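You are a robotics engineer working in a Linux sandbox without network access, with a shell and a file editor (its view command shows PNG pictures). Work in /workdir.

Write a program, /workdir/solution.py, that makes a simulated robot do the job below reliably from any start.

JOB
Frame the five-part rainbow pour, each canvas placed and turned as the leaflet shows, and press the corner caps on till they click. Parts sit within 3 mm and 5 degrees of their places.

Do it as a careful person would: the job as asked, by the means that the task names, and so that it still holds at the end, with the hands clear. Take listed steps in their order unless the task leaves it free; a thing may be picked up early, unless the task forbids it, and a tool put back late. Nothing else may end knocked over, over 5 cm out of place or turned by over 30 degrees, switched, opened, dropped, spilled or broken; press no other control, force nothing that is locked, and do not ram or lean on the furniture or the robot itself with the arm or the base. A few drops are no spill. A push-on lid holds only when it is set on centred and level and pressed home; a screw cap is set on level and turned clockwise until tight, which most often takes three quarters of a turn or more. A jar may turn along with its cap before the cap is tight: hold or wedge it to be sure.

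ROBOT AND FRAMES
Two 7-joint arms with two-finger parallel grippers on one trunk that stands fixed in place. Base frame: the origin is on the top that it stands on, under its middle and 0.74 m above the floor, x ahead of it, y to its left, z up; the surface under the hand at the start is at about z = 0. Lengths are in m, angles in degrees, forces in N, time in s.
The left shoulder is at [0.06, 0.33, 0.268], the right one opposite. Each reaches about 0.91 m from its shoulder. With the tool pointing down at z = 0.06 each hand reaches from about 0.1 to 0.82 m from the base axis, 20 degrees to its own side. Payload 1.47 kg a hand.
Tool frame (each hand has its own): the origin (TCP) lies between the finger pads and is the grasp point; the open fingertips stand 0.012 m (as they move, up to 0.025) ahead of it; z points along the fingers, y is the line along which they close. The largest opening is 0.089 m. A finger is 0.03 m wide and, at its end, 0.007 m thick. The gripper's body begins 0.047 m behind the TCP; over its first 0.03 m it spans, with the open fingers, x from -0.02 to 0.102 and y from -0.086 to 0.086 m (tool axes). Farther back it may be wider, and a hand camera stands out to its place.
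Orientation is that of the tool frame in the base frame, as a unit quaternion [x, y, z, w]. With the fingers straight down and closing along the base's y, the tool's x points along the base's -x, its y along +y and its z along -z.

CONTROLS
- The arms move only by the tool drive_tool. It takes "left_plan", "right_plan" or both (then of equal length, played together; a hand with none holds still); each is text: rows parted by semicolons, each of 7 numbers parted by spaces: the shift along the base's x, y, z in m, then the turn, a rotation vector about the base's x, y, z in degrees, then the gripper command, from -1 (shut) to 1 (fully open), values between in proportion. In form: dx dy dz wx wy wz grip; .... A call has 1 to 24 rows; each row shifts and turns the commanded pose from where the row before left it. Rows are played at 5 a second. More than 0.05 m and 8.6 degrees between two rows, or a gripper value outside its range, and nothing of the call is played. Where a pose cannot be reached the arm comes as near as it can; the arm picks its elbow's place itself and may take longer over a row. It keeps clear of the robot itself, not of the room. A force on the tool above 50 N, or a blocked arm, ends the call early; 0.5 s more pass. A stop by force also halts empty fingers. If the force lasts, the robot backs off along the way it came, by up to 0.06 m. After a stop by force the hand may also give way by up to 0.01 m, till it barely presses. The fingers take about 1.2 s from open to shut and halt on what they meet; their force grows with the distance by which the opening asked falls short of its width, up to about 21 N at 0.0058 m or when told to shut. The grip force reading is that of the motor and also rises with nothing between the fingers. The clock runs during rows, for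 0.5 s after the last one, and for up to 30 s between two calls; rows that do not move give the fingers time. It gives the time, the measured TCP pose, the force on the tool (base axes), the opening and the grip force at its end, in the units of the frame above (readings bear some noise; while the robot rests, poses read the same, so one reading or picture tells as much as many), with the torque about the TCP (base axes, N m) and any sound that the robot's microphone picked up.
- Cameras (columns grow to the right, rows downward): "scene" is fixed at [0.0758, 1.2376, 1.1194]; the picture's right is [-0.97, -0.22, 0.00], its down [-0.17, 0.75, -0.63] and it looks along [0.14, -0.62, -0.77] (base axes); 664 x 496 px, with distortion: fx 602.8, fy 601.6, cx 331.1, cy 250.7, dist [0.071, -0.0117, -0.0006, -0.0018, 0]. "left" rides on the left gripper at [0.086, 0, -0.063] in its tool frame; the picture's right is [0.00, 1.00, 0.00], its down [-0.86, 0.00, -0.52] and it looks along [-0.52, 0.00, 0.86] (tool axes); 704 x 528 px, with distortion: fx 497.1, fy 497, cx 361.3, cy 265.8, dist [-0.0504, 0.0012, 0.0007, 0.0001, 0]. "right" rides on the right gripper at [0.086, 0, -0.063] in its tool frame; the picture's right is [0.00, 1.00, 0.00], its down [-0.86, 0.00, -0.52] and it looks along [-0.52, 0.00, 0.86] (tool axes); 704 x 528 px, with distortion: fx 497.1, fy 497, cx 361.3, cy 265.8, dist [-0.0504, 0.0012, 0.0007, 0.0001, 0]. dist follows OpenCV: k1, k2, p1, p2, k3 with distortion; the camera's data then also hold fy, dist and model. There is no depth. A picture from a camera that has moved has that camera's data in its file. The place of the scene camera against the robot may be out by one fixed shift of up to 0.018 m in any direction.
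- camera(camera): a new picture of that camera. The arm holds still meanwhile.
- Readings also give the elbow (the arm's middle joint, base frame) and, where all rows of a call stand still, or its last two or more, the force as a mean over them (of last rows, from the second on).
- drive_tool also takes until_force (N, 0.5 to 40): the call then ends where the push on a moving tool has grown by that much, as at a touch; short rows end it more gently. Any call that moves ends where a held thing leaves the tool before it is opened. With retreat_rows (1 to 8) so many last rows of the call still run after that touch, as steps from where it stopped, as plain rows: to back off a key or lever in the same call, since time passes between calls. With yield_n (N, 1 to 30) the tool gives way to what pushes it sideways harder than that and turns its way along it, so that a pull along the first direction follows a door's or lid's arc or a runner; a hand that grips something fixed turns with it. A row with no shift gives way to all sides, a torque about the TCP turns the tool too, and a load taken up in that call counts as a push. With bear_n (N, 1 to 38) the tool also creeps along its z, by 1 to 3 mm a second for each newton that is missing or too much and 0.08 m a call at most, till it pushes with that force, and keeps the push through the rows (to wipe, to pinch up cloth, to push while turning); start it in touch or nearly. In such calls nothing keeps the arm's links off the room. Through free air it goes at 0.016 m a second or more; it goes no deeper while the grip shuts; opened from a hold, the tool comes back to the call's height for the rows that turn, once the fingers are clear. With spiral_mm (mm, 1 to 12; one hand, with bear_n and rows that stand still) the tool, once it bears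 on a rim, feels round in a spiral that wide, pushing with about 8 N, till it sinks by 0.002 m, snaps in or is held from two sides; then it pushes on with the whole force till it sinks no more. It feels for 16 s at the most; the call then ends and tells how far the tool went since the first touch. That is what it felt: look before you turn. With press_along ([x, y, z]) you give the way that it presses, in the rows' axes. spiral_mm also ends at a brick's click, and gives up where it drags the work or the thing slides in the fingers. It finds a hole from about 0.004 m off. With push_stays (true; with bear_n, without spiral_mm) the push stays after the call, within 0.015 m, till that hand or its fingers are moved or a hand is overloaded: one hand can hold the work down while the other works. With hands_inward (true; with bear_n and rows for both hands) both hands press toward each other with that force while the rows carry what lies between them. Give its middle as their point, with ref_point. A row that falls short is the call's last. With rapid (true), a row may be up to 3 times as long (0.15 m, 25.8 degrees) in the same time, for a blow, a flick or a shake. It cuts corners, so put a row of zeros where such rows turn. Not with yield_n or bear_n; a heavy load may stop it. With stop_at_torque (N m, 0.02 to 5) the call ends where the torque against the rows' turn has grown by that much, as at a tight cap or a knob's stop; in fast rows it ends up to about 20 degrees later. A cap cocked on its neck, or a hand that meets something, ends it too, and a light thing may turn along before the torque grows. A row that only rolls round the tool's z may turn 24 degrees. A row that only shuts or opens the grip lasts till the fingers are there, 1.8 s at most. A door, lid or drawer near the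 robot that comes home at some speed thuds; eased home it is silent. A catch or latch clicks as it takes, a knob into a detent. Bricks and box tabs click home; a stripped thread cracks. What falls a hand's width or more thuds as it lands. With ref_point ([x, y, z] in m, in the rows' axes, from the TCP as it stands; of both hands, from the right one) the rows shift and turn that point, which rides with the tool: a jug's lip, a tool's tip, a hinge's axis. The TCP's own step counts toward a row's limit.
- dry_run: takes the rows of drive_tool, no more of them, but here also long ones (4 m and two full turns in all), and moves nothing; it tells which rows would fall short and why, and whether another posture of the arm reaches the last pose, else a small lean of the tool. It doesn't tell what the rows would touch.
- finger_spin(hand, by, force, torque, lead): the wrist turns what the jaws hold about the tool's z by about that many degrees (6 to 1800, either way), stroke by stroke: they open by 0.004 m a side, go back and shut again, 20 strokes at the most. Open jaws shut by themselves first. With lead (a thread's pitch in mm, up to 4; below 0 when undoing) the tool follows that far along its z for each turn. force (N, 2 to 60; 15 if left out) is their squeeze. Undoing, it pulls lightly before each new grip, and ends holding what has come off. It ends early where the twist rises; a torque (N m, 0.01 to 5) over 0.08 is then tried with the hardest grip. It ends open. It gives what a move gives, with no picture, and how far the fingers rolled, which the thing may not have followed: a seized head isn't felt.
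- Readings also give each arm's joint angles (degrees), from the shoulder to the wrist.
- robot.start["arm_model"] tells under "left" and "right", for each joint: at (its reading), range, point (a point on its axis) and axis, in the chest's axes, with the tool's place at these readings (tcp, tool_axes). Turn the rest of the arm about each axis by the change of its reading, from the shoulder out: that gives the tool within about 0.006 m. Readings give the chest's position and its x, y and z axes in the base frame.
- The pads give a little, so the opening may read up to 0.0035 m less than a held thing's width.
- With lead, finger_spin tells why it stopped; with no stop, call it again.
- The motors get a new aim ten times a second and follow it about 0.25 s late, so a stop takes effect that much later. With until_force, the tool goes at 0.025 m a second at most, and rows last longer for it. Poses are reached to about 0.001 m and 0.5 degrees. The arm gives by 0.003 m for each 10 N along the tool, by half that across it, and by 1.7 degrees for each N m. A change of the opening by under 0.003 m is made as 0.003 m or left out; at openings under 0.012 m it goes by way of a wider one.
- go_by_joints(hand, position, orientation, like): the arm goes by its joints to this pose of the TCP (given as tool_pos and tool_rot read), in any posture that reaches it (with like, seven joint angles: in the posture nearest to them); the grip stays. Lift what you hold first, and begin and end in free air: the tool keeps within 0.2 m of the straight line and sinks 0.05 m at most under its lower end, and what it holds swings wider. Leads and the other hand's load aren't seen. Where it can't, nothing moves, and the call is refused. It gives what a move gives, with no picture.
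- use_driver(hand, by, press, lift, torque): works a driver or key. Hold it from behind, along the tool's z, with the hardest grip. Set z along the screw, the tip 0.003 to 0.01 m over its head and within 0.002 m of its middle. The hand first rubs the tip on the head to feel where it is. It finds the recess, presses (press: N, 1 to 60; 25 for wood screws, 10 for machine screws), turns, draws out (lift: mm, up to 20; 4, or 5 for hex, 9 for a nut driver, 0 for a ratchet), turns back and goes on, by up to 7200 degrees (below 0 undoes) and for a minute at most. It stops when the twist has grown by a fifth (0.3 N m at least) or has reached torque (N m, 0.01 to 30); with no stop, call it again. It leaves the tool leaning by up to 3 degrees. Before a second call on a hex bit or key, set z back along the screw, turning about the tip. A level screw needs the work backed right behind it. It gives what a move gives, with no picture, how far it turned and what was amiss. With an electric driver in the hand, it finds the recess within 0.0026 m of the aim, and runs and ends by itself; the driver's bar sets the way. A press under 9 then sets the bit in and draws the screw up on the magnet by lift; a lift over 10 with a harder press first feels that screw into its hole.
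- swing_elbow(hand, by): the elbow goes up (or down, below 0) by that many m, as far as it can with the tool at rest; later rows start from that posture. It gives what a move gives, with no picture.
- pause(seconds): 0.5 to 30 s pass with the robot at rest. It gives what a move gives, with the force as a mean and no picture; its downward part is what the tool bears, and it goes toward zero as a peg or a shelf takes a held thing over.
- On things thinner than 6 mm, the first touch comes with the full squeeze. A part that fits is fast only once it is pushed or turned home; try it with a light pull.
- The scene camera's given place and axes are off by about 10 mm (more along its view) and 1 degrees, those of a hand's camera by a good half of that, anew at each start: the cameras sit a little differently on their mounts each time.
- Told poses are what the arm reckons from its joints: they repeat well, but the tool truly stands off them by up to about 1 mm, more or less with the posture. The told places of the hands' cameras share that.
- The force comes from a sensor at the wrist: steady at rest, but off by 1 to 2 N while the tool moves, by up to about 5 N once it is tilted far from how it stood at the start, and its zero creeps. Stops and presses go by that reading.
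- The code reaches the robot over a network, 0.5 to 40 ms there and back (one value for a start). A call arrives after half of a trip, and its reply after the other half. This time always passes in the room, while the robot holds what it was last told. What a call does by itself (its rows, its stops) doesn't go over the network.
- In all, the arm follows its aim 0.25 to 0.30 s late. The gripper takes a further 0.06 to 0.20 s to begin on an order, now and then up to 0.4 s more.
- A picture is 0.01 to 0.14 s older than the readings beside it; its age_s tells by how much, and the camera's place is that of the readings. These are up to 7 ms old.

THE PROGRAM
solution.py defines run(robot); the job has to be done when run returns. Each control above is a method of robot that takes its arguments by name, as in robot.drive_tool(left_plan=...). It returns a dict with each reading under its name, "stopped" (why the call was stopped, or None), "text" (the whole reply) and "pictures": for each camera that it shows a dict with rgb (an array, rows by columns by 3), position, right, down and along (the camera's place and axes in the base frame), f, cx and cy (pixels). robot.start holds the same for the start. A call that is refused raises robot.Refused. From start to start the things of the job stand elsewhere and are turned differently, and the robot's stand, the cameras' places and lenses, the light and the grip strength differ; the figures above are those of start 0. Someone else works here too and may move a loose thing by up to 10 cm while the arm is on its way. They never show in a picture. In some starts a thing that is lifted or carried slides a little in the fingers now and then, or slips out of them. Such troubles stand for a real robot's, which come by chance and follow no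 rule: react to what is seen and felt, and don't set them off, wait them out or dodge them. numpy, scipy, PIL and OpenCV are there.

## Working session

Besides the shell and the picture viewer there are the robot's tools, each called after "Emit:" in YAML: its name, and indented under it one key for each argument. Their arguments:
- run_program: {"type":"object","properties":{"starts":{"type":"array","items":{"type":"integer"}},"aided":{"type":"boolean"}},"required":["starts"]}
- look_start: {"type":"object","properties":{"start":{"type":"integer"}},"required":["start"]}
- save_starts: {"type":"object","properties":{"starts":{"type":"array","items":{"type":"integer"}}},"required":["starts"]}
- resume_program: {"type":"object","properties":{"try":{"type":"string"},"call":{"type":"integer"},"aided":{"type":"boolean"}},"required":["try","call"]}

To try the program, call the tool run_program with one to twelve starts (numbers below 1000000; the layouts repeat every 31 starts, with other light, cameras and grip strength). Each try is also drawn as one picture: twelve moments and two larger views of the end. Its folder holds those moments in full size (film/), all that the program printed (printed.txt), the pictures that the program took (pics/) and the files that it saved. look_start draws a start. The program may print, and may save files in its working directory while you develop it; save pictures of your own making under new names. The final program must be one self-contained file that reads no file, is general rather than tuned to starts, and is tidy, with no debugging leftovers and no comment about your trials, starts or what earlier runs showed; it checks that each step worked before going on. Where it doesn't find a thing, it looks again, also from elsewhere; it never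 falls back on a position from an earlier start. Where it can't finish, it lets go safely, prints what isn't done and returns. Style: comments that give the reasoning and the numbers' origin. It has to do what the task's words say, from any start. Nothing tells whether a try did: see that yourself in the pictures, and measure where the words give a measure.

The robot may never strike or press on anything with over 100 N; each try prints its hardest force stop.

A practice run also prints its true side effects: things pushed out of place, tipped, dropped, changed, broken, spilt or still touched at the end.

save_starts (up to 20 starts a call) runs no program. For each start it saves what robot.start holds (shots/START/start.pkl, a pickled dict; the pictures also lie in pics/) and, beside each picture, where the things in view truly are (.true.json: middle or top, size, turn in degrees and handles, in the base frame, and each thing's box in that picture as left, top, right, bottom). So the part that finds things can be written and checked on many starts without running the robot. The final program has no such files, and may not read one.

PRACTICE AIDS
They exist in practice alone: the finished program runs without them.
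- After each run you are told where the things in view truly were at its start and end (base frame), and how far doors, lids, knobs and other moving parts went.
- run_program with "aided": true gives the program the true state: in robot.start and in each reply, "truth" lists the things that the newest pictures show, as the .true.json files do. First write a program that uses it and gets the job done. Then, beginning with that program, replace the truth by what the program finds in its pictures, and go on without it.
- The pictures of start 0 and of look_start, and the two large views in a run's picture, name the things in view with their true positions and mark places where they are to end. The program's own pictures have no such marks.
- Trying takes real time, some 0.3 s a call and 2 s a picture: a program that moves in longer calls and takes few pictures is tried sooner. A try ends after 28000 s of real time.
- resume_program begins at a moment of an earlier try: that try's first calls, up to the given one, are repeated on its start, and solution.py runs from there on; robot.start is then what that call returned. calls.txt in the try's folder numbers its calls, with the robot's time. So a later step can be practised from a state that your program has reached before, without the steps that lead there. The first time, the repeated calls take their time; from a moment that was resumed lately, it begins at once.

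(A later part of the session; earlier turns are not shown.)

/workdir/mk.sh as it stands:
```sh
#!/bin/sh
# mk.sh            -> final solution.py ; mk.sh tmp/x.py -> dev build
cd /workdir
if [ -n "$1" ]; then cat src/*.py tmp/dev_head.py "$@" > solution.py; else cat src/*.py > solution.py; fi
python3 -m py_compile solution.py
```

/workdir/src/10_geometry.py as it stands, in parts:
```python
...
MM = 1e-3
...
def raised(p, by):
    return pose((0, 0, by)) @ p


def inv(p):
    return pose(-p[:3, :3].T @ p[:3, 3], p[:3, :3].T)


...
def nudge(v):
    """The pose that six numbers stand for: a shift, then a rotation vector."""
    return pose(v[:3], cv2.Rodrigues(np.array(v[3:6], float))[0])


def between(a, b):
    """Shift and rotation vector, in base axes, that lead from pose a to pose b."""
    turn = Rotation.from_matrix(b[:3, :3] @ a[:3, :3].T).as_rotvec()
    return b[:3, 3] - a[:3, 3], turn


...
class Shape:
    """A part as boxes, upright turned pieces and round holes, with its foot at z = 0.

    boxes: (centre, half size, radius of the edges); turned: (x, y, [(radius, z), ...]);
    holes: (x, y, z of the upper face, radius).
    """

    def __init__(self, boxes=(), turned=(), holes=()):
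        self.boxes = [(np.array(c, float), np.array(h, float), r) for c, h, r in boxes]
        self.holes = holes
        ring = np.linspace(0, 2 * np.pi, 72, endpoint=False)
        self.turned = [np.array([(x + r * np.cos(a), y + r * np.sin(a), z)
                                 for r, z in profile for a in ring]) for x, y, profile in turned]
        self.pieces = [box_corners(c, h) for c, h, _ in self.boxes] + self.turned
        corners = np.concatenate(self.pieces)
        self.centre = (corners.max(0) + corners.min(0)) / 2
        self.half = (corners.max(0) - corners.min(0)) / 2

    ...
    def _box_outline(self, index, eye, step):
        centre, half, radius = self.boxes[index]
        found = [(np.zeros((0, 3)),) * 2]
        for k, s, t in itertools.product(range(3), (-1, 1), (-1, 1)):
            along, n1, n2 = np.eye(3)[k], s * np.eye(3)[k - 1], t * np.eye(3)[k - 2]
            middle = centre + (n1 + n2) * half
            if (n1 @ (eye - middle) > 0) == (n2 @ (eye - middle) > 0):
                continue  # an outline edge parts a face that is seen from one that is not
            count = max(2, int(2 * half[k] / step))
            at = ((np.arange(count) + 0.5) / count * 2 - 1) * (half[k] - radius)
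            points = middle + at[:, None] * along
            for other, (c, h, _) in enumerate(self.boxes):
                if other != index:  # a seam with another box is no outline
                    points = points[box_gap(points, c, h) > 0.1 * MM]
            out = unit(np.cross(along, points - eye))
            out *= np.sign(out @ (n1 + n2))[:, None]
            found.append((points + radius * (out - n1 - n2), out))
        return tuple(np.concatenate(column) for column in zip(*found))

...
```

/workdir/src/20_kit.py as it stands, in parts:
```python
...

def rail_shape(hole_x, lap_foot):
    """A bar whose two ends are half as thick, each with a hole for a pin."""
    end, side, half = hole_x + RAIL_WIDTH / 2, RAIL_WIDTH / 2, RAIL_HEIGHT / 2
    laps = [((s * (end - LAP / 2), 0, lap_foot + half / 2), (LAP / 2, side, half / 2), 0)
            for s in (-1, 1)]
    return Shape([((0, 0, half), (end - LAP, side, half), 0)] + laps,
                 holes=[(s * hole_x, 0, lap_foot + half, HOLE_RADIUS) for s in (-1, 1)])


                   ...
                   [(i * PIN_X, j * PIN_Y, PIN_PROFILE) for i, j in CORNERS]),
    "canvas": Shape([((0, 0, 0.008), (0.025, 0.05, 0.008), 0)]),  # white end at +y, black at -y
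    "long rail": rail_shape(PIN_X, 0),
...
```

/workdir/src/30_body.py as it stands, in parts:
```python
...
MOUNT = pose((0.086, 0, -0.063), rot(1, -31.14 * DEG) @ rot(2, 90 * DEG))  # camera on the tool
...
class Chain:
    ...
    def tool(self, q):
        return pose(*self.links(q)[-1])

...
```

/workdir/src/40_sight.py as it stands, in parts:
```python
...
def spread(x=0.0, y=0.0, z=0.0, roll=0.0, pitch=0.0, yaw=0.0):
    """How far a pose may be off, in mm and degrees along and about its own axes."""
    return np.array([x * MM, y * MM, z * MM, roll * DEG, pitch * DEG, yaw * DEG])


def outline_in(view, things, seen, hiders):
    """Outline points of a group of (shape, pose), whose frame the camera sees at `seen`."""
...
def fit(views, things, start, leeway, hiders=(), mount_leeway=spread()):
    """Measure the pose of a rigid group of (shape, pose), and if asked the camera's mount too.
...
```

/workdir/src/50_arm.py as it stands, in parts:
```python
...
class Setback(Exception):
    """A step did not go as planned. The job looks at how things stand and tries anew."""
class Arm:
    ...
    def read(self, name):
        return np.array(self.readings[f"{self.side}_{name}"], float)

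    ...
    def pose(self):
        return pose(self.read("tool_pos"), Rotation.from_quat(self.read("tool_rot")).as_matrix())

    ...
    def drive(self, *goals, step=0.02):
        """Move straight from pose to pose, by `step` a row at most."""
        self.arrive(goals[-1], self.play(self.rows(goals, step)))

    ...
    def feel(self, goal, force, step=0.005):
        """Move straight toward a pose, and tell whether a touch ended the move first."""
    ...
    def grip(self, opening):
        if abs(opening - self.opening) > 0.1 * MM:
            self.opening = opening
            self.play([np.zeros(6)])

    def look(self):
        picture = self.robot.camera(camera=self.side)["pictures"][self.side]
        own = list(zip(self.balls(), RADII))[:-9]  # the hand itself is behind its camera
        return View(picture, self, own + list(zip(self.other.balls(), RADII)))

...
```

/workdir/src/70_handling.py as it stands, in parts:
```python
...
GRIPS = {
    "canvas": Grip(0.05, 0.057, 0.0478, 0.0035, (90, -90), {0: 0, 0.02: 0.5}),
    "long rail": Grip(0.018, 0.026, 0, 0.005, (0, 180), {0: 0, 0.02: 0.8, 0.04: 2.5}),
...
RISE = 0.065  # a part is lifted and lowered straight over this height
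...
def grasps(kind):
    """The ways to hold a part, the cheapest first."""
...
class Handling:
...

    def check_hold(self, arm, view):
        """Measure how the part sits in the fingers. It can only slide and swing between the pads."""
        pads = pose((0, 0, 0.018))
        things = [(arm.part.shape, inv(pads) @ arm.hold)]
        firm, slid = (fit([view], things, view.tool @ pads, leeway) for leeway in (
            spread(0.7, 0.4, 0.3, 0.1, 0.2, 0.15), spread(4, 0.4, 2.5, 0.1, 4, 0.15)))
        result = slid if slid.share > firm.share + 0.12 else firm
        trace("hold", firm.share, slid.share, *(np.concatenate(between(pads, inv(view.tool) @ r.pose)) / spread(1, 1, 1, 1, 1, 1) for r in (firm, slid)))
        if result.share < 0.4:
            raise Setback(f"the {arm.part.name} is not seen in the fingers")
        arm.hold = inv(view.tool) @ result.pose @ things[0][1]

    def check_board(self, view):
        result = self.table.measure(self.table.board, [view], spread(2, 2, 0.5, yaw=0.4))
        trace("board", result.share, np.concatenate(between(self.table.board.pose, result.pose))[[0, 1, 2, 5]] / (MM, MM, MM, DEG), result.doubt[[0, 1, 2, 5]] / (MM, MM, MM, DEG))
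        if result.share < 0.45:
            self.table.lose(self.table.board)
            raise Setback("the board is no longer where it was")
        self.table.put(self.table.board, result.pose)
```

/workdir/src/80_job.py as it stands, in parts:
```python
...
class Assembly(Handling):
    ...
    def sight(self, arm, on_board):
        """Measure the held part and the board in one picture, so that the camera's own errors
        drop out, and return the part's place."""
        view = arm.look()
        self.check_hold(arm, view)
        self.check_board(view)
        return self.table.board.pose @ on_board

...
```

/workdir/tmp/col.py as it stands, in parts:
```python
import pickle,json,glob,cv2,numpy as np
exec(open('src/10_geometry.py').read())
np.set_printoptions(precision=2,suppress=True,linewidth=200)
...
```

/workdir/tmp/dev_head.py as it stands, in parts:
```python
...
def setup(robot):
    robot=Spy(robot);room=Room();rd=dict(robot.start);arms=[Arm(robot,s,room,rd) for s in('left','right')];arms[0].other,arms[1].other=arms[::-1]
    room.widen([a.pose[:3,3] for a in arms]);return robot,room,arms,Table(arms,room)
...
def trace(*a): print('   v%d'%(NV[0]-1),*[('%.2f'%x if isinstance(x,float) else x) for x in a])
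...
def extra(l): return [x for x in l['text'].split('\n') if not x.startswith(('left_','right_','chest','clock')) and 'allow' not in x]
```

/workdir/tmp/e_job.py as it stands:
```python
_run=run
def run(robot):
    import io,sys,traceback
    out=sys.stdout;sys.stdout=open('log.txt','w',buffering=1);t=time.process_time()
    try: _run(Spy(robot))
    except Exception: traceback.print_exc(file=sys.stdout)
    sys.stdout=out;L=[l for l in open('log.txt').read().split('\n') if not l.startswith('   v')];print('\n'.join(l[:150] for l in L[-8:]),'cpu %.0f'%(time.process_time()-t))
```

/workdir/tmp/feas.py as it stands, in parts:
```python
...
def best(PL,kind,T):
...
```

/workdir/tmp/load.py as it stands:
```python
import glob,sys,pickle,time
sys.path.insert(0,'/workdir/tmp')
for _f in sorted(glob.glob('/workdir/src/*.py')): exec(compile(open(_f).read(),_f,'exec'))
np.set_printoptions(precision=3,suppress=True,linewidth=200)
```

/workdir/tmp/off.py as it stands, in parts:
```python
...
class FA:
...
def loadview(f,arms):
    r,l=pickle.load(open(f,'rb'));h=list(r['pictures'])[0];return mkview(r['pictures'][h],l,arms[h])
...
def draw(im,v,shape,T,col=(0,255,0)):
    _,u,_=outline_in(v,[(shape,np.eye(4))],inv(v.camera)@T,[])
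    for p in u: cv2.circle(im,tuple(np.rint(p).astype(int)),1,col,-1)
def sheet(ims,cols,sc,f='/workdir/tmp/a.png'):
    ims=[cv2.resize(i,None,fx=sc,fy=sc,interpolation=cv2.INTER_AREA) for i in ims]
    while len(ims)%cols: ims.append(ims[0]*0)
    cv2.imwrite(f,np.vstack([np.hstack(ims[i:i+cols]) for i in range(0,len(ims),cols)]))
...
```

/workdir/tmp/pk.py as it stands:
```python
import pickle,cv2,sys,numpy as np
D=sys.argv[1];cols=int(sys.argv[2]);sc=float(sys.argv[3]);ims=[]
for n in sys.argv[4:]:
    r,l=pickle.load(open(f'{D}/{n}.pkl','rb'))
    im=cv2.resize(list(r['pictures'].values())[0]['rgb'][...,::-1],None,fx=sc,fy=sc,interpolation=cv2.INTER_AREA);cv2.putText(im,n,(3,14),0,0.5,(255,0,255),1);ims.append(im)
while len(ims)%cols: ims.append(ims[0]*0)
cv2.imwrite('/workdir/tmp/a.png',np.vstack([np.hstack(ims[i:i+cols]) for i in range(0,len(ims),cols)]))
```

View /workdir/tmp/a.png

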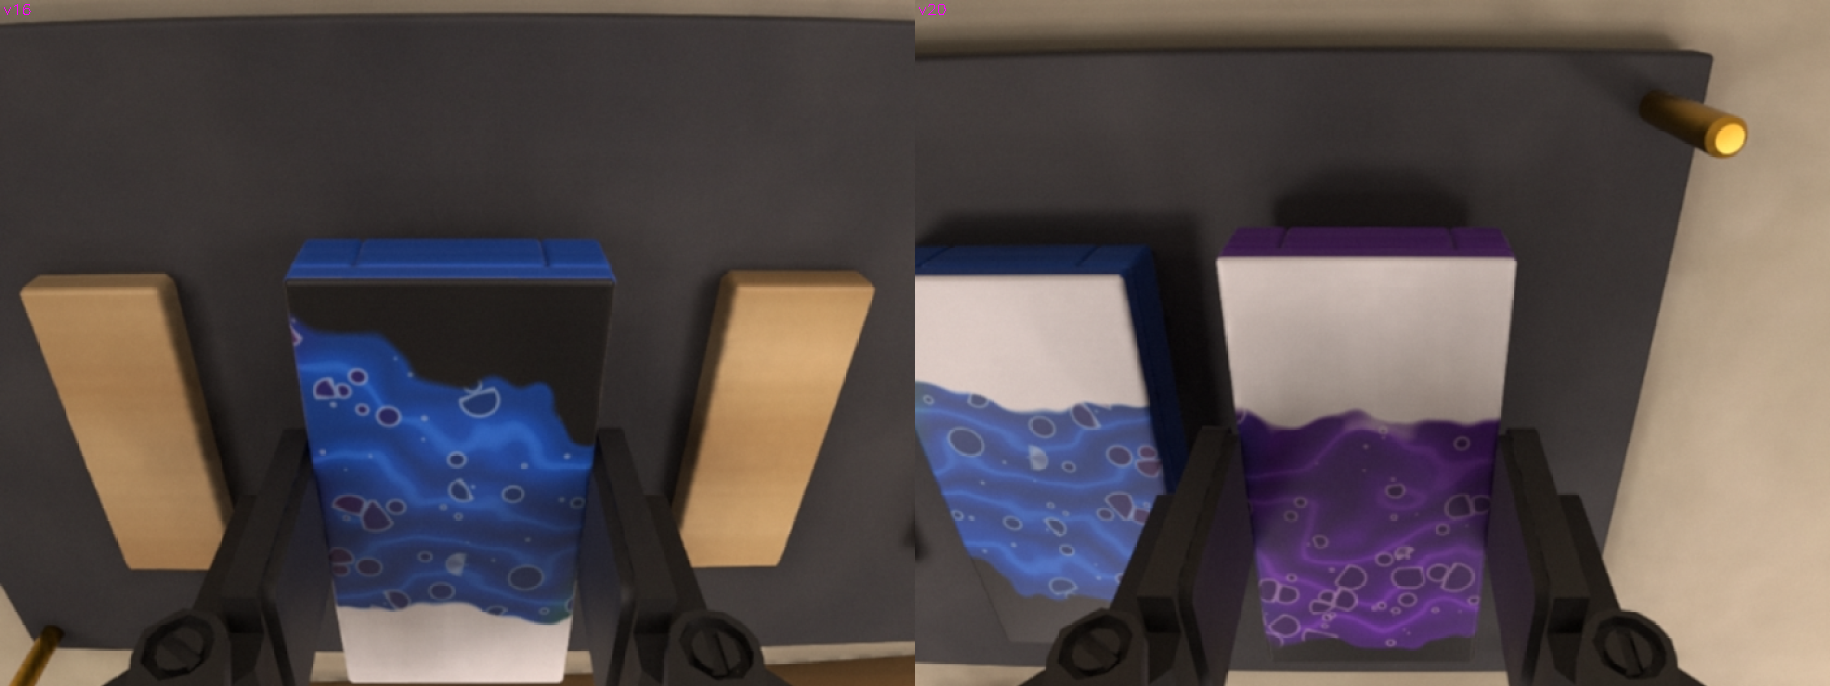

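```bash
cd /workdir && cat > tmp/h1.py <<'E'
exec(open('/workdir/tmp/off.py').read())
arms={s:FA(s) for s in('left','right')}
arms['left'].mount=MOUNT@nudge(spread(2.37,2.62,-11.55,.36,.26,-.04));arms['left'].calibrated=True
hold=inv(grasps('canvas')[0].tool);pads=pose((0,0,.018));ims=[]
for n in (15,16,19,20,21):
    v=loadview(f'runs/014_start2/v{n}.pkl',arms);R=[]
    for w in (50,48.5,47,45.5,44):
        sh=Shape([((0,0,.008),(w/2000,.05,.008),0)]);best=None
        for dz in (-3,0,3,6,9):
            r=fit([v],[(sh,inv(pads)@hold)],v.tool@pads@pose((0,0,dz*MM)),spread(3,.4,2,.1,3,.15))
            if best is None or r.share>best.share: best=r
        print(n,w,'%.2f'%best.share,np.concatenate(between(pads,inv(v.tool)@best.pose))/spread(1,1,1,1,1,1));R.append((best.share,sh,best))
    _,sh,b=max(R,key=lambda r:r[0]);im=v.rgb[...,::-1].copy();draw(im,v,sh,b.pose@inv(pads)@hold);ims.append(im)
sheet(ims,3,.8)
E
python3 tmp/h1.py
```

```text
15 50 0.77 [-0.997 -0.376  3.751 -0.004 -0.212 -0.07 ]
15 48.5 0.97 [ 0.077 -0.289  1.091 -0.001 -0.112 -0.064]
15 47 0.90 [ 1.062 -0.249 -1.443 -0.003 -0.161 -0.096]
15 45.5 0.87 [ 2.097 -0.168 -4.103 -0.004 -0.182 -0.099]
15 44 0.82 [ 3.114 -0.079 -6.718 -0.001 -0.164 -0.09 ]
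16 50 0.76 [-1.022 -0.353  3.787 -0.003 -0.423 -0.076]
16 48.5 0.93 [ 0.04  -0.283  1.122 -0.001 -0.352 -0.089]
16 47 0.89 [ 1.348 -0.108 -1.94   0.002  0.207  0.015]
16 45.5 0.85 [ 2.109 -0.147 -4.154 -0.004 -0.346 -0.117]
16 44 0.80 [-1.021 -0.057 -6.765 -0.001 -0.393 -0.115]
19 50 0.84 [-2.5   -0.281 12.106 -0.003  0.544 -0.027]
19 48.5 0.88 [-1.343 -0.276  8.669 -0.009 -0.298  0.075]
19 47 0.76 [-0.193 -0.136  6.183 -0.005  0.374 -0.008]
19 45.5 0.76 [-5.517 -0.052  3.392 -0.006  0.422 -0.01 ]
19 44 0.77 [-4.275  0.03   0.585 -0.005  0.487 -0.013]
20 50 0.64 [-7.359  0.369  9.996 -0.007 -2.314  0.05 ]
20 48.5 0.82 [-7.173 -0.251  9.681 -0.008 -2.06   0.05 ]
20 47 0.80 [-0.286 -0.098  6.259 -0.012 -3.251 -0.044]
20 45.5 0.83 [ 0.689 -0.063  4.316 -0.009 -1.524  0.018]
20 44 0.75 [ 1.651 -0.037  2.488 -0.002  0.069  0.055]
21 50 0.77 [-2.88  -0.281 13.144 -0.    -2.611 -0.024]
21 48.5 0.92 [-1.74  -0.21   9.75  -0.014 -3.377  0.021]
21 47 0.80 [-0.594 -0.121  6.926 -0.002 -2.851 -0.007]
21 45.5 0.81 [ 0.529 -0.04   4.079 -0.003 -2.563 -0.017]
21 44 0.93 [ 1.626  0.035  1.083 -0.001 -2.61  -0.018]
```

View /workdir/tmp/a.png

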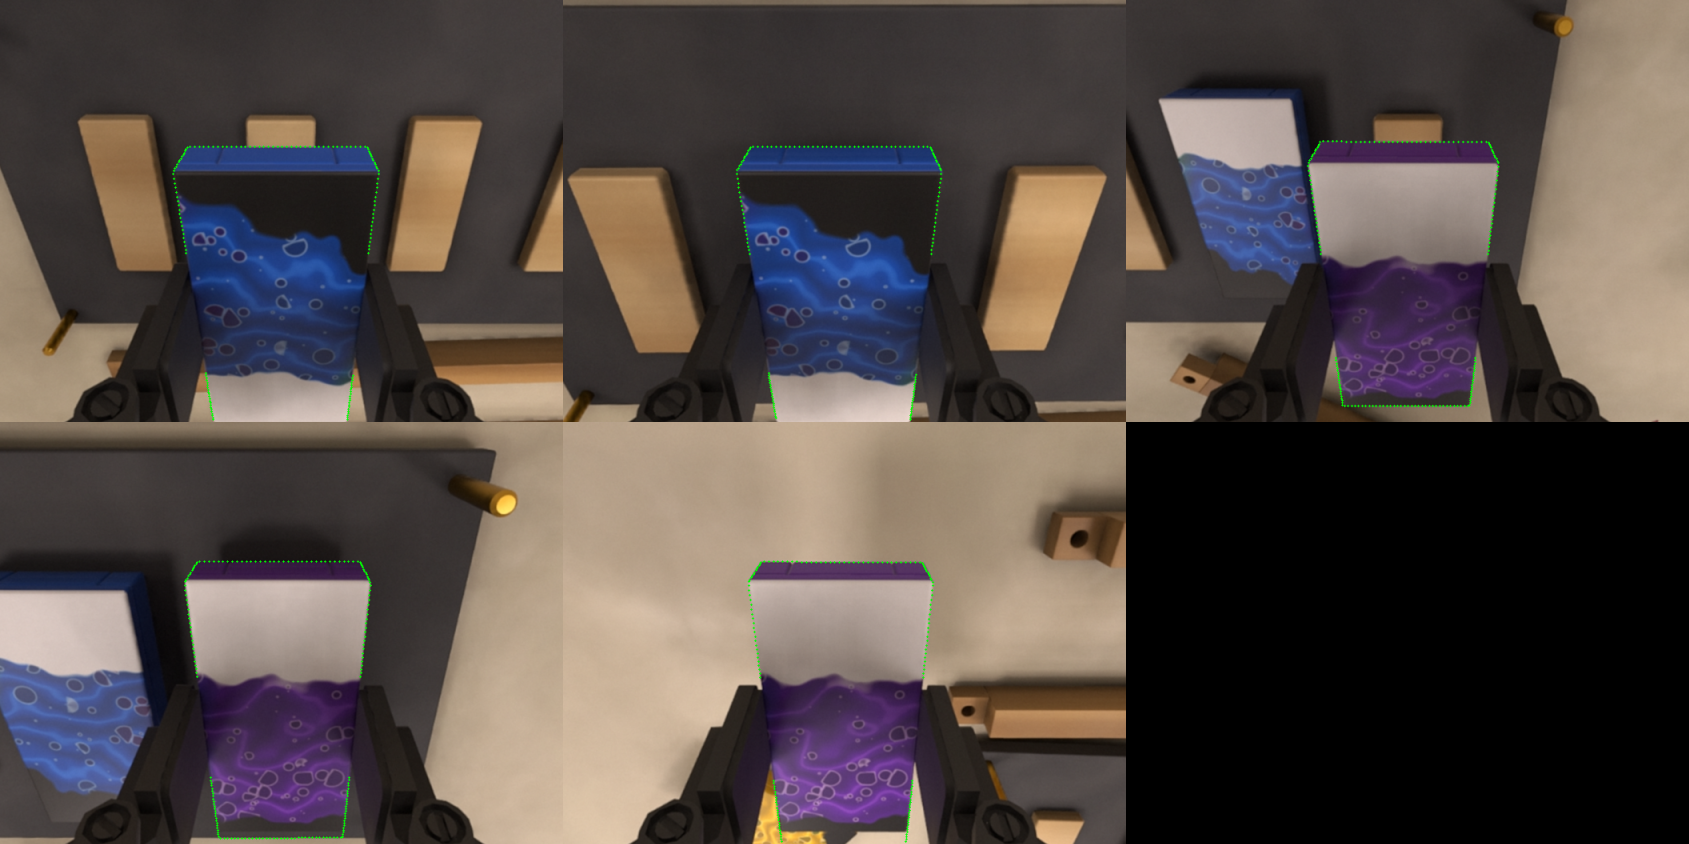

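```bash
cd /workdir
python3 - <<'E'
import re
p='src/10_geometry.py';s=open(p).read()
s=s.replace('''    holes: (x, y, z of the upper face, radius).
    """

    def __init__(self, boxes=(), turned=(), holes=()):''','''    holes: (x, y, z of the upper face, radius). With creases, the upper faces have colours of
    their own, so that their edges show against the sides too.
    """

    def __init__(self, boxes=(), turned=(), holes=(), creases=False):''')
s=s.replace("        self.holes = holes\n","        self.holes, self.creases = holes, creases\n")
s=s.replace('''            if (n1 @ (eye - middle) > 0) == (n2 @ (eye - middle) > 0):
                continue  # an outline edge parts a face that is seen from one that is not
''','''            faces_seen = sum(n @ (eye - middle) > 0 for n in (n1, n2))
            if faces_seen != 1 and not (faces_seen and self.creases and k < 2):
                continue  # an outline edge parts a face that is seen from one that is not
''')
s=s.replace("            out *= np.sign(out @ (n1 + n2))[:, None]\n","            out *= np.copysign(1, out @ (n1 + n2))[:, None]\n")
open(p,'w').write(s)
p='src/20_kit.py';s=open(p).read()
s=s.replace('''def rail_shape(''','''def canvas_shape(width=0.05):
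    """The white end of the pour lies at +y, the black one at -y. In a grip it is narrower."""
    return Shape([((0, 0, 0.008), (width / 2, 0.05, 0.008), 0)], creases=True)


def rail_shape(''')
s=s.replace('''Shape([((0, 0, 0.008), (0.025, 0.05, 0.008), 0)]),  # white end at +y, black at -y''','canvas_shape(),')
open(p,'w').write(s)
E
cat > tmp/e_grip.py <<'E'
def run(robot):
    robot,room,arms,table=setup(robot);a=arms[0]
    a.mount=MOUNT@nudge(spread(2.37,2.62,-11.55,.36,.26,-.04));a.calibrated=True
    g=grasps('canvas')[0];hold=inv(g.tool);pads=pose((0,0,.018));hi=a.aim;lo=raised(hi,-RISE)
    def m(tag):
        v=a.look();best=None
        for dz in (0,5,10):
            r=fit([v],[(canvas_shape(min(a.width,.05)),inv(pads)@hold)],v.tool@pads@pose((0,0,dz*MM)),spread(3,.4,2,.1,3,.15))
            if best is None or r.share>best.share: best=r
        print(tag,a.width,a.read('grip_force'),'%.2f'%best.share,(np.concatenate(between(pads,inv(v.tool)@best.pose))/spread(1,1,1,1,1,1))[[0,2,4]])
    for op in (.0478,.0478,.0485,.047,.046,.045):
        a.drive(raised(lo,.025));a.feel(lo,6);a.grip(op);m('%.1f grip'%(op/MM));a.drive(hi);m('  lift')
        a.drive(pose((0,.08,.05))@hi,hi,step=.05);m('  shake');a.drive(raised(lo,.012));a.feel(lo,6);a.grip(.057);a.drive(hi)
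E
./mk.sh tmp/e_grip.py
```

```text
(no output)
```

Emit:
resume_program:
  try: "014_start2"
  call: 51
  aided: true

```text
start 2: the program ran to its end; ended at 140 s after 72 calls; force stops 0; side effects: none; picture: runs/015_start2/film.png
truly, at the start (base frame, m): frame backboard middle [0.316, 0.088, 0.02], turned -93.0 degrees; red mini canvas middle [0.459, -0.406, 0.008], turned -90.0 degrees; yellow mini canvas middle [0.353, 0.397, 0.008], turned -36.0 degrees; green mini canvas middle [0.288, -0.259, 0.008], turned 41.0 degrees; blue mini canvas middle [0.425, 0.53, 0.008], turned -94.0 degrees; purple mini canvas middle [0.503, 0.387, 0.008], turned -58.0 degrees; long frame rail middle [0.435, 0.1, 0.01], turned -90.0 degrees; short frame rail middle [0.262, 0.561, 0.01], turned -159.0 degrees; long frame rail middle [0.526, 0.067, 0.01], turned -90.0 degrees; short frame rail middle [0.144, 0.035, 0.01], turned 49.0 degrees; corner cap middle [0.368, -0.184, 0.008], turned 107.0 degrees; corner cap middle [0.616, -0.218, 0.008], turned 159.0 degrees; corner cap middle [0.035, -0.116, 0.008], turned -90.0 degrees; corner cap middle [0.516, -0.208, 0.008], turned 79.0 degrees; frame leaflet middle [0.697, 0.119, 0.133], turned -89.0 degrees
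truly, at the end (base frame, m): frame backboard middle [0.316, 0.088, 0.02], turned -93.0 degrees; red mini canvas middle [0.459, -0.406, 0.008], turned -90.0 degrees; yellow mini canvas middle [0.353, 0.397, 0.008], turned -36.0 degrees; green mini canvas middle [0.288, -0.259, 0.008], turned 41.0 degrees; blue mini canvas middle [0.312, 0.02, 0.019], turned -93.0 degrees; purple mini canvas middle [0.504, 0.388, 0.008], turned -58.0 degrees; long frame rail middle [0.435, 0.1, 0.01], turned -90.0 degrees; short frame rail middle [0.262, 0.561, 0.01], turned -159.0 degrees; long frame rail middle [0.526, 0.067, 0.01], turned -90.0 degrees; short frame rail middle [0.144, 0.035, 0.01], turned 49.0 degrees; corner cap middle [0.368, -0.184, 0.008], turned 107.0 degrees; corner cap middle [0.616, -0.218, 0.008], turned 159.0 degrees; corner cap middle [0.035, -0.116, 0.008], turned -90.0 degrees; corner cap middle [0.516, -0.208, 0.008], turned 79.0 degrees; frame leaflet middle [0.697, 0.119, 0.133], turned -89.0 degrees
47.8 grip 0.0481 1.3 0.79 [-1.71  2.04 -1.08]
  lift 0.0481 1.4 0.88 [-1.32  1.16 -1.11]
  shake 0.0481 1.1 0.89 [-1.33  1.15 -1.12]
47.8 grip 0.0485 1.3 0.87 [-1.14  1.58 -1.04]
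  lift 0.0485 1.0 0.90 [-0.72  0.71 -0.97]
  shake 0.0488 2.1 0.88 [-0.68  6.82 -0.65]
48.5 grip 0.0488 1.2 0.67 [-6.83  1.41  0.35]
  lift 0.0488 1.6 0.84 [-0.07  0.92 -1.28]
  shake 0.0488 0.6 0.87 [-0.16  1.3  -1.11]
47.0 grip 0.0477 1.5 0.65 [-7.31  1.7   0.33]
  lift 0.0477 2.2 0.88 [-0.47  1.53 -0.97]
  shake 0.0477 1.7 0.87 [-0.46  1.51 -0.97]
46.0 grip 0.0471 2.6 0.70 [0.39 0.75 0.31]
  lift 0.0471 2.0 0.85 [-0.25  0.69 -0.92]
  shake 0.0471 2.1 0.89 [-0.17  0.37 -1.06]
45.0 grip 0.0464 2.9 0.79 [ 0.04  0.87 -0.46]
  lift 0.0464 2.9 0.87 [ 0.18 -0.06 -1.02]
  shake 0.0464 3.5 0.86 [ 0.12  0.16 -0.92]
```

```bash
cd /workdir && cat > tmp/h1.py <<'E'
exec(open('/workdir/tmp/off.py').read())
arms={s:FA(s) for s in('left','right')}
arms['left'].mount=MOUNT@nudge(spread(2.37,2.62,-11.55,.36,.26,-.04));arms['left'].calibrated=True
hold=inv(grasps('canvas')[0].tool);pads=pose((0,0,.018));ims=[]
V=[loadview(f'runs/015_start2/v{n}.pkl',arms) for n in (6,7,9,10,15,16)]+[loadview(f'runs/014_start2/v{n}.pkl',arms) for n in (15,16)]
for L,H,r in ((100,16,0),(100,16,.8),(100,16.5,0),(100,16.5,.5),(100,15.5,0),(100,15,0),(101,16,0),(99,16,0)):
    o=[]
    for v in V:
        w=[.0488,.0488,.0477,.0477,.0464,.0464,.0485,.0485][V.index(v)]
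        sh=Shape([((0,0,H/2000),(w/2,L/2000,H/2000),r*MM)],creases=True)
        f=fit([v],[(sh,inv(pads)@hold)],v.tool@pads@pose((0,0,MM)),spread(1,.4,1,.1,1,.15))
        o.append('%.2f %s'%(f.share,np.round((np.concatenate(between(pads,inv(v.tool)@f.pose))/spread(1,1,1,1,1,1))[[0,2,4]],1)))
        if (L,H,r)==(100,16,0) and V.index(v)<2:
            im=cv2.resize(v.rgb[...,::-1],None,fx=2.4,fy=2.4,interpolation=cv2.INTER_CUBIC)
            for p in outline_in(v,[(sh,np.eye(4))],inv(v.camera)@f.pose@inv(pads)@hold,[])[1]: cv2.circle(im,tuple(np.rint((p+.5)*2.4-.5).astype(int)),1,(0,255,0),-1)
            ims.append(im[360:,480:1260])
    print(L,H,r,*o)
sheet(ims,2,1)
E
python3 tmp/h1.py
```

```text
100 16 0 0.78 [0.  1.4 0.2] 0.86 [-0.1  1.3 -1. ] 0.80 [-0.1  1.8 -0.1] 0.87 [-0.5  1.5 -0.9] 0.87 [ 0.1  0.8 -0.4] 0.85 [ 0.1  0.4 -0.8] 0.94 [ 0.   1.2 -0.4] 0.95 [ 0.1  1.1 -0.4]
100 16 0.8 0.99 [0.5 0.7 0.4] 0.89 [0.5 0.9 0.5] 0.88 [0.1 1.  0.4] 0.81 [0.2 1.2 0.7] 0.92 [ 0.7 -0.2  0.5] 0.93 [0.7 0.1 0.9] 0.68 [0.7 0.5 1.2] 0.77 [ 0.7 -0.1  0.6]
100 16.5 0 0.79 [-0.1  1.9  0.2] 0.79 [-0.1  0.9 -1.8] 0.66 [0.1 2.2 0.2] 0.85 [-0.5  1.6 -1.4] 0.79 [0.1 0.9 0.3] 0.79 [-0.4  1.4 -1.4] 0.92 [-0.1  1.5 -0.7] 0.90 [-0.1  1.6 -0.7]
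100 16.5 0.5 0.98 [ 0.3  1.4 -0. ] 0.89 [ 0.1  1.3 -0.5] 0.99 [-0.1  1.8  0. ] 0.90 [-0.2  1.5 -0.4] 0.98 [0.5 0.5 0.1] 0.90 [ 0.4  0.3 -0.2] 0.87 [0.4 0.9 0.1] 0.89 [0.4 0.8 0.1]
100 15.5 0 0.84 [ 0.1  1.1 -0.4] 0.88 [ 0.   1.  -0.6] 0.91 [-0.   1.2  0. ] 0.90 [-0.3  1.2 -0.5] 0.83 [ 0.3  0.2 -0.1] 0.86 [ 0.2  0.2 -0.3] 0.97 [ 0.2  0.7 -0.1] 0.87 [ 0.3  0.5 -0.1]
100 15 0 0.87 [0.4 0.4 0.1] 0.86 [ 0.2  0.7 -0.2] 0.87 [0.1 0.7 0.2] 0.87 [-0.   0.8  0.1] 0.87 [ 0.7 -0.5  0.3] 0.87 [0.3 0.2 0.3] 0.95 [0.3 0.3 0.2] 0.85 [ 0.3  0.  -0.1]
101 16 0 0.65 [0.  1.4 0.2] 0.86 [-0.6  1.3 -1. ] 0.69 [-0.5  1.7  0.1] 0.87 [-0.9  1.5 -0.9] 0.87 [-0.3  0.7 -0.3] 0.84 [-0.4  0.3 -0.8] 0.95 [-0.5  1.1 -0.4] 0.94 [-0.4  1.  -0.4]
99 16 0 0.64 [0.5 1.4 0.2] 0.86 [ 0.4  1.3 -1. ] 0.74 [ 0.2  1.9 -0.3] 0.87 [ 0.   1.6 -0.9] 0.82 [ 0.6  0.8 -0.4] 0.88 [ 0.5  0.5 -0.8] 0.94 [ 0.5  1.2 -0.4] 0.95 [ 0.6  1.1 -0.4]
```

View /workdir/tmp/a.png

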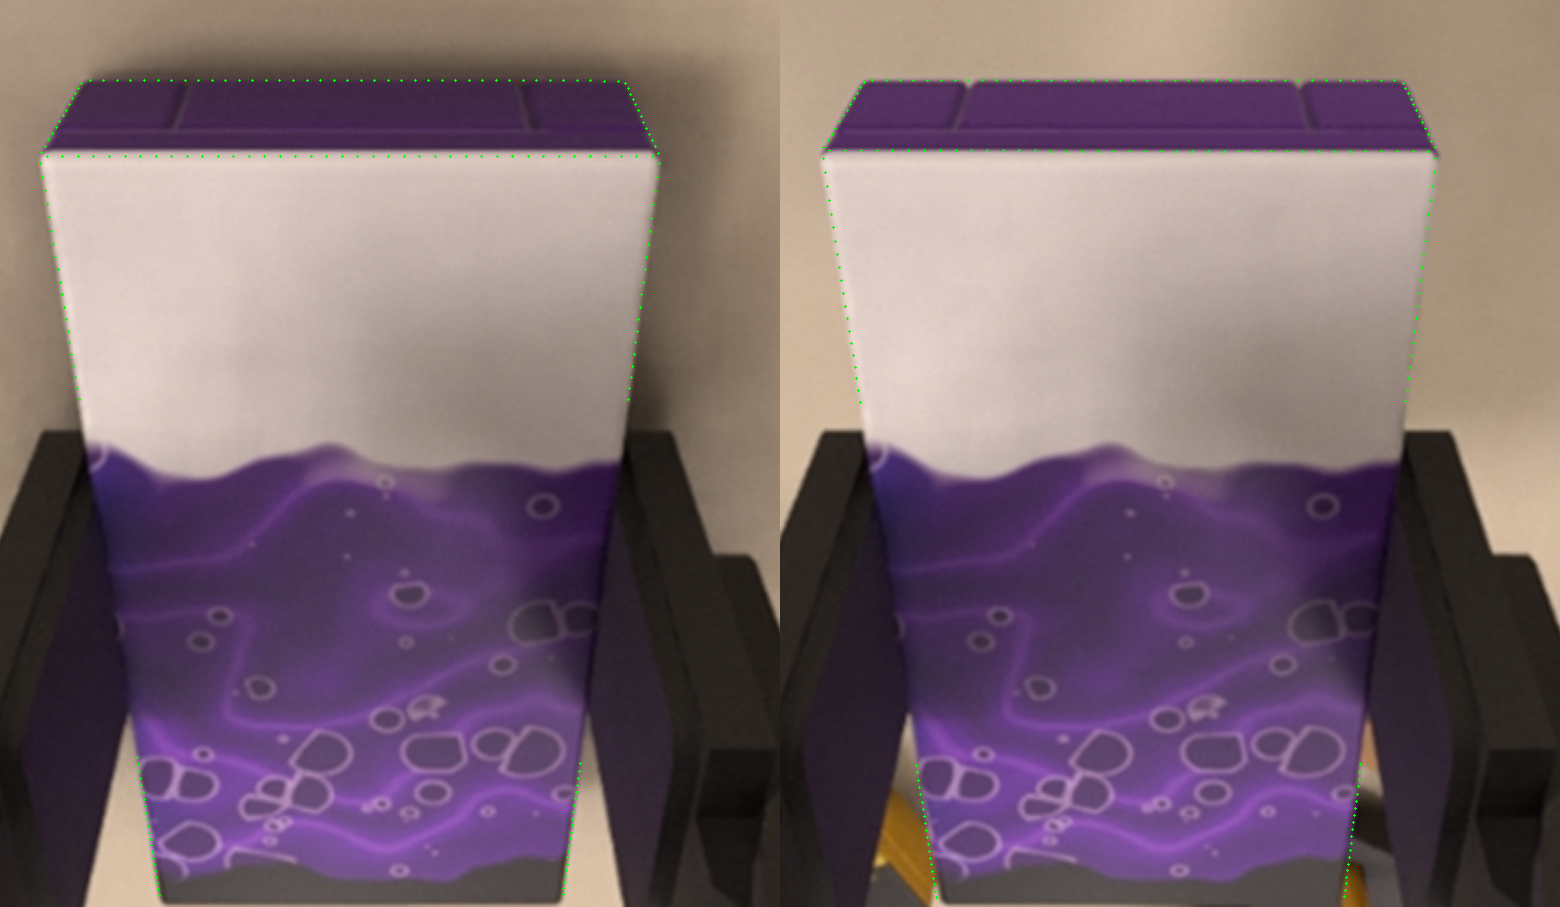

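```bash
cd /workdir
python3 - <<'E'
p='src/20_kit.py';s=open(p).read()
s=s.replace("Shape([((0, 0, 0.008), (width / 2, 0.05, 0.008), 0)], creases=True)","Shape([((0, 0, 0.00815), (width / 2, 0.05, 0.00815), 0.6 * MM)], creases=True)")
open(p,'w').write(s)
p='src/70_handling.py';s=open(p).read()
a=s.index('    def check_hold');b=s.index('    def check_board')
s=s[:a]+'''    def check_hold(self, arm, view):
        """Measure how the part sits in the fingers, and tell whether it is seen there at all.

        It can only slide and swing between the pads, and most likely it has done neither.
        """
        pads, part = pose((0, 0, 0.018)), arm.part
        shape = canvas_shape(arm.width) if part.kind == "canvas" else part.shape
        things = [(shape, inv(pads) @ arm.hold)]
        result = fit([view], things, view.tool @ pads, spread(0.7, 0.4, 0.5, 0.1, 0.25, 0.15))
        trace("hold", result.share, np.concatenate(between(pads, inv(view.tool) @ result.pose)) / spread(1, 1, 1, 1, 1, 1))
        if result.share < 0.85:
            slid = max((fit([view], things, view.tool @ raised(pads, down * MM),
                            spread(3, 0.4, 2, 0.1, 4, 0.15)) for down in (-4, 0, 4, 8, 12)),
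                       key=lambda other: other.share)
            trace("slid", slid.share, np.concatenate(between(pads, inv(view.tool) @ slid.pose)) / spread(1, 1, 1, 1, 1, 1))
            if slid.share > result.share + 0.15:
                result = slid
        if result.share > 0.4:
            arm.hold = inv(view.tool) @ result.pose @ things[0][1]
        return result.share > 0.4

'''+s[b:]
s=s.replace("0.057, 0.0478, 0.0035","0.057, 0.0475, 0.003")
open(p,'w').write(s)
p='src/80_job.py';s=open(p).read()
s=s.replace('''        self.check_hold(arm, view)
        self.check_board(view)
        return''','''        if not self.check_hold(arm, view):
            raise Setback(f"the {arm.part.name} does not lie in the fingers as it should")
        self.check_board(view)
        return''')
open(p,'w').write(s)
E
./mk.sh tmp/e_job.py
```

```text
(no output)
```

Emit:
run_program:
  starts: [2]
  aided: true

```text
start 2: the program ran to its end; ended at 146 s after 110 calls; force stops 0; side effects: none; picture: runs/016_start2/film.png
truly, at the start (base frame, m): frame backboard middle [0.316, 0.088, 0.02], turned -93.0 degrees; red mini canvas middle [0.459, -0.406, 0.008], turned -90.0 degrees; yellow mini canvas middle [0.353, 0.397, 0.008], turned -36.0 degrees; green mini canvas middle [0.288, -0.259, 0.008], turned 41.0 degrees; blue mini canvas middle [0.425, 0.53, 0.008], turned -94.0 degrees; purple mini canvas middle [0.503, 0.387, 0.008], turned -58.0 degrees; long frame rail middle [0.435, 0.1, 0.01], turned -90.0 degrees; short frame rail middle [0.262, 0.561, 0.01], turned -159.0 degrees; long frame rail middle [0.526, 0.067, 0.01], turned -90.0 degrees; short frame rail middle [0.144, 0.035, 0.01], turned 49.0 degrees; corner cap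 middle [0.368, -0.184, 0.008], turned 107.0 degrees; corner cap middle [0.616, -0.218, 0.008], turned 159.0 degrees; corner cap middle [0.035, -0.116, 0.008], turned -90.0 degrees; corner cap middle [0.516, -0.208, 0.008], turned 79.0 degrees; frame leaflet middle [0.697, 0.119, 0.133], turned -89.0 degrees
truly, at the end (base frame, m): frame backboard middle [0.316, 0.088, 0.02], turned -93.0 degrees; red mini canvas middle [0.457, -0.406, 0.008], turned -90.0 degrees; yellow mini canvas middle [0.353, 0.397, 0.008], turned -36.0 degrees; green mini canvas middle [0.288, -0.259, 0.008], turned 41.0 degrees; blue mini canvas middle [0.313, 0.02, 0.019], turned -93.0 degrees; purple mini canvas middle [0.31, -0.048, 0.019], turned -93.0 degrees; long frame rail middle [0.435, 0.1, 0.01], turned -90.0 degrees; short frame rail middle [0.262, 0.561, 0.01], turned -159.0 degrees; long frame rail middle [0.526, 0.067, 0.01], turned -90.0 degrees; short frame rail middle [0.144, 0.035, 0.01], turned 49.0 degrees; corner cap middle [0.368, -0.184, 0.008], turned 107.0 degrees; corner cap middle [0.616, -0.218, 0.008], turned 159.0 degrees; corner cap middle [0.035, -0.116, 0.008], turned -90.0 degrees; corner cap middle [0.516, -0.208, 0.008], turned 79.0 degrees
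Setback: left arm: stopped (left hand): the held thing left the tool; the commanded pose is now the measured one
Setback: the blue canvas is no longer where it was
Setback: the red canvas does not lie in the fingers as it should
Setback: the red canvas is no longer where it was
Not done: red canvas, yellow canvas, green canvas, long rail, long rail, short rail, short rail, cap, cap, cap, cap
 cpu 10
```

```bash
cd /workdir && cat runs/016_start2/log.txt | cut -c1-150; python3 tmp/pk.py runs/016_start2 4 0.55 v14 v15 v16 v17 v18 v19 v20 v21
```

```text
   v15 == purple canvas left 1.18 0
   v17 hold 0.98 [ 0.22 -0.04  0.23 -0.    0.06  0.05]
   v17 board 0.94 [-0.44  0.17  0.03 -0.01] [0.05 0.14 0.11 0.05]
   v18 hold 0.97 [-0.01  0.02  0.05 -0.    0.02 -0.01]
   v18 board 0.92 [ 0.04 -0.09 -0.11 -0.01] [0.04 0.19 0.06 0.06]
   v18 down [-0.14  0.13  0.19]
   v19 board 0.96 [ 0.01 -0.04  0.13  0.01] [0.06 0.15 0.1  0.05]
   v19 seat 0.95 [-0.18 -0.08 -0.14] -0.08
   v19 == blue canvas left 1.18 0
Setback: left arm: stopped (left hand): the held thing left the tool; the commanded pose is now the measured one
   v21 hold 0.03 [ 0.   -0.07  0.01 -0.    0.    0.  ]
   v21 slid 0.12 [ 4.36 -0.15 12.19 -0.   -0.44 -0.  ]
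   v21 == blue canvas left 1.18 0
Setback: the blue canvas is no longer where it was
   v23 == blue canvas left 1.17 0
   v25 hold 0.85 [ 0.03 -0.01  0.23 -0.    0.2   0.03]
   v25 slid 0.85 [ 0.09 -0.02  0.27 -0.    0.36  0.03]
   v25 board 0.81 [0.17 0.29 0.01 0.11] [0.06 0.12 0.1  0.04]
   v26 hold 0.96 [0.04 0.02 0.01 0.   0.09 0.01]
   v26 board 0.66 [ 0.59 -0.31  0.43 -0.22] [0.06 0.1  0.09 0.07]
   v26 down [-0.24 -0.06  0.16]
   v27 board 0.84 [-0.21 -0.4  -1.18  0.08] [0.1  0.16 0.17 0.04]
   v27 seat 0.96 [0.47 0.51 0.35] 0.10
   v27 == red canvas right 1.19 0
   v29 hold 0.08 [ 0.02  0.01 -0.   -0.   -0.    0.  ]
   v29 slid 0.28 [ 0.36  0.39 -6.67  0.    1.55  0.04]
Setback: the red canvas does not lie in the fingers as it should
   v30 hold 0.14 [ 0.84 -0.    0.27  0.   -0.06 -0.02]
   v30 slid 0.20 [-2.   -0.25  8.37 -0.    1.25 -0.01]
   v30 == red canvas right 1.20 0
Setback: the red canvas is no longer where it was
Not done: red canvas, yellow canvas, green canvas, long rail, long rail, short rail, short rail, cap, cap, cap, cap
```

View /workdir/tmp/a.png

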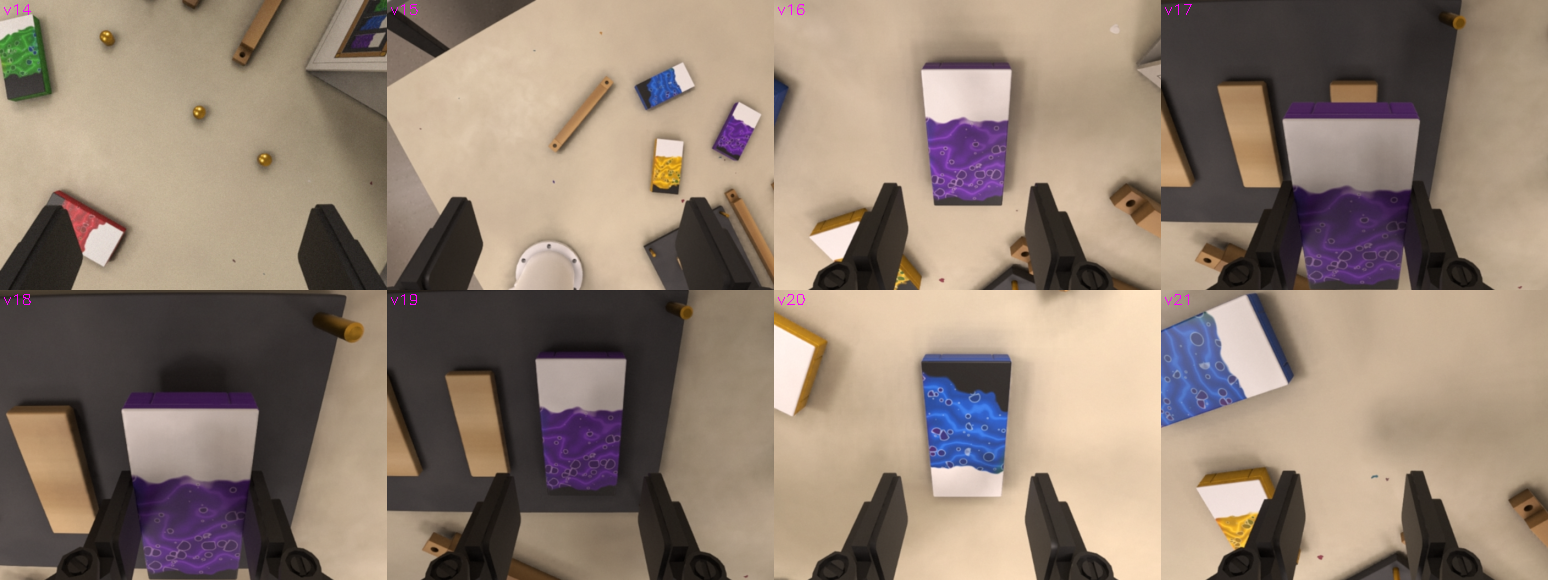

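```bash
cd /workdir && python3 -c "
import pickle
for n in range(16,32):
    r,l=pickle.load(open(f'runs/016_start2/v{n}.pkl','rb'));h=list(r['pictures'])[0];print(n,h,l[h+'_grip_width'],l[h+'_grip_force'],l[h+'_tool_pos'],l['clock'])
"; sed -n 56,66p runs/016_start2/calls.txt | tr '\n' ';'; sed -n 88,100p runs/016_start2/calls.txt | tr '\n' ';';python3 tmp/pk.py runs/016_start2 4 0.55 v28 v29 v30 v31
```

```text
16 left 0.0568 0.1 [0.503, 0.3862, 0.0908] 53.2
17 left 0.0471 2.0 [0.3087, -0.0481, 0.1008] 60.7
18 left 0.0471 2.0 [0.3087, -0.0476, 0.0495] 62.0
19 left 0.0572 0.1 [0.3088, -0.0474, 0.1017] 65.8
20 left 0.0572 0.1 [0.4237, 0.5295, 0.0907] 68.9
21 left 0.0471 0.2 [0.4751, 0.3996, 0.0909] 78.9
22 left 0.0572 0.0 [0.4748, 0.3996, 0.0912] 85.3
23 left 0.0887 0.1 [0.3577, 0.4002, 0.432] 89.6
24 left 0.0568 0.1 [0.4399, 0.4961, 0.09] 95.0
25 left 0.0481 1.1 [0.3115, 0.0201, 0.1013] 107.0
26 left 0.0481 1.1 [0.3118, 0.02, 0.0489] 108.3
27 left 0.0572 0.1 [0.3121, 0.0198, 0.1016] 112.0
28 right 0.0568 0.0 [0.4593, -0.4074, 0.0907] 117.6
29 right 0.0477 0.0 [0.322, 0.2242, 0.1007] 131.0
30 right 0.0477 0.1 [0.4507, -0.375, 0.0908] 134.4
31 right 0.0568 0.1 [0.4506, -0.3751, 0.1037] 141.3
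56 68.9 s camera;57 70.1 s drive_tool;58 71.9 s drive_tool;59 72.8 s drive_tool;60 74.2 s drive_tool;61 76.2 s go_by_joints;62 78.9 s go_by_joints;63 78.9 s camera;64 80.3 s drive_tool;65 81.6 s drive_tool;66 82.8 s drive_tool;88 114.5 s drive_tool;89 117.6 s go_by_joints;90 117.6 s camera;91 118.8 s drive_tool;92 120.6 s drive_tool;93 122.2 s drive_tool;94 124.2 s drive_tool;95 126.4 s go_by_joints;96 128.5 s go_by_joints;97 131.0 s go_by_joints;98 131.0 s camera;99 134.4 s go_by_joints;100 134.4 s camera;
```

View /workdir/tmp/a.png

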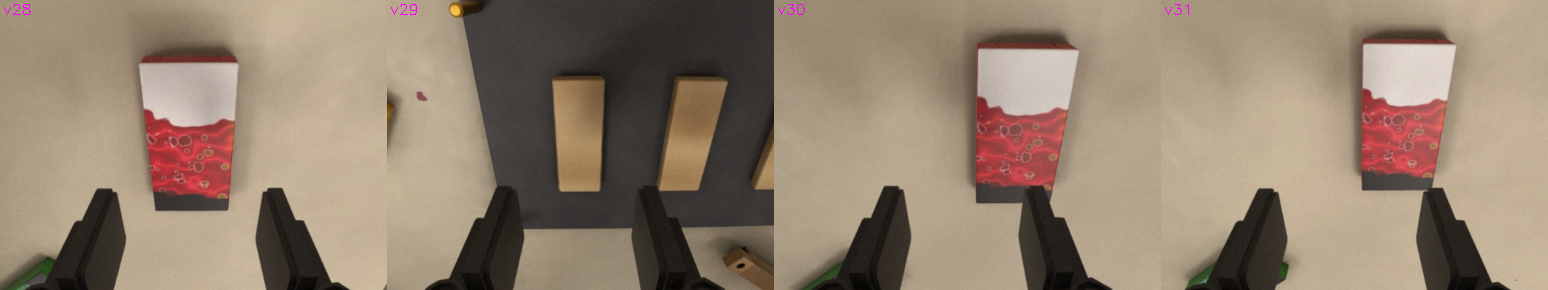

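```bash
cd /workdir && cat > tmp/e_grip.py <<'E'
def run(robot):
    robot,room,arms,table=setup(robot);a=arms[1];a.opening=.0475
    lo=a.aim;hi=raised(lo,RISE)
    def m(tag): print(tag,a.width,a.read('grip_force'),a.read('force'),extra(robot.last),end=' | ')
    m('start');a.look()
    for k,op in enumerate((.0475,.0475,.0475,.0475,.043,.043,.043,.043)):
        try:
            a.grip(op);m('%.1f grip'%(op/MM));a.drive(hi);m('lift');a.look()
        except Setback as e: print(e)
        print();a.grip(.057) if a.read('grip_force')<.4 else 0
        a.drive(raised(lo,.012));a.feel(lo,6);a.grip(.057)
    a.drive(hi)
E
./mk.sh tmp/e_grip.py
```

```text
(no output)
```

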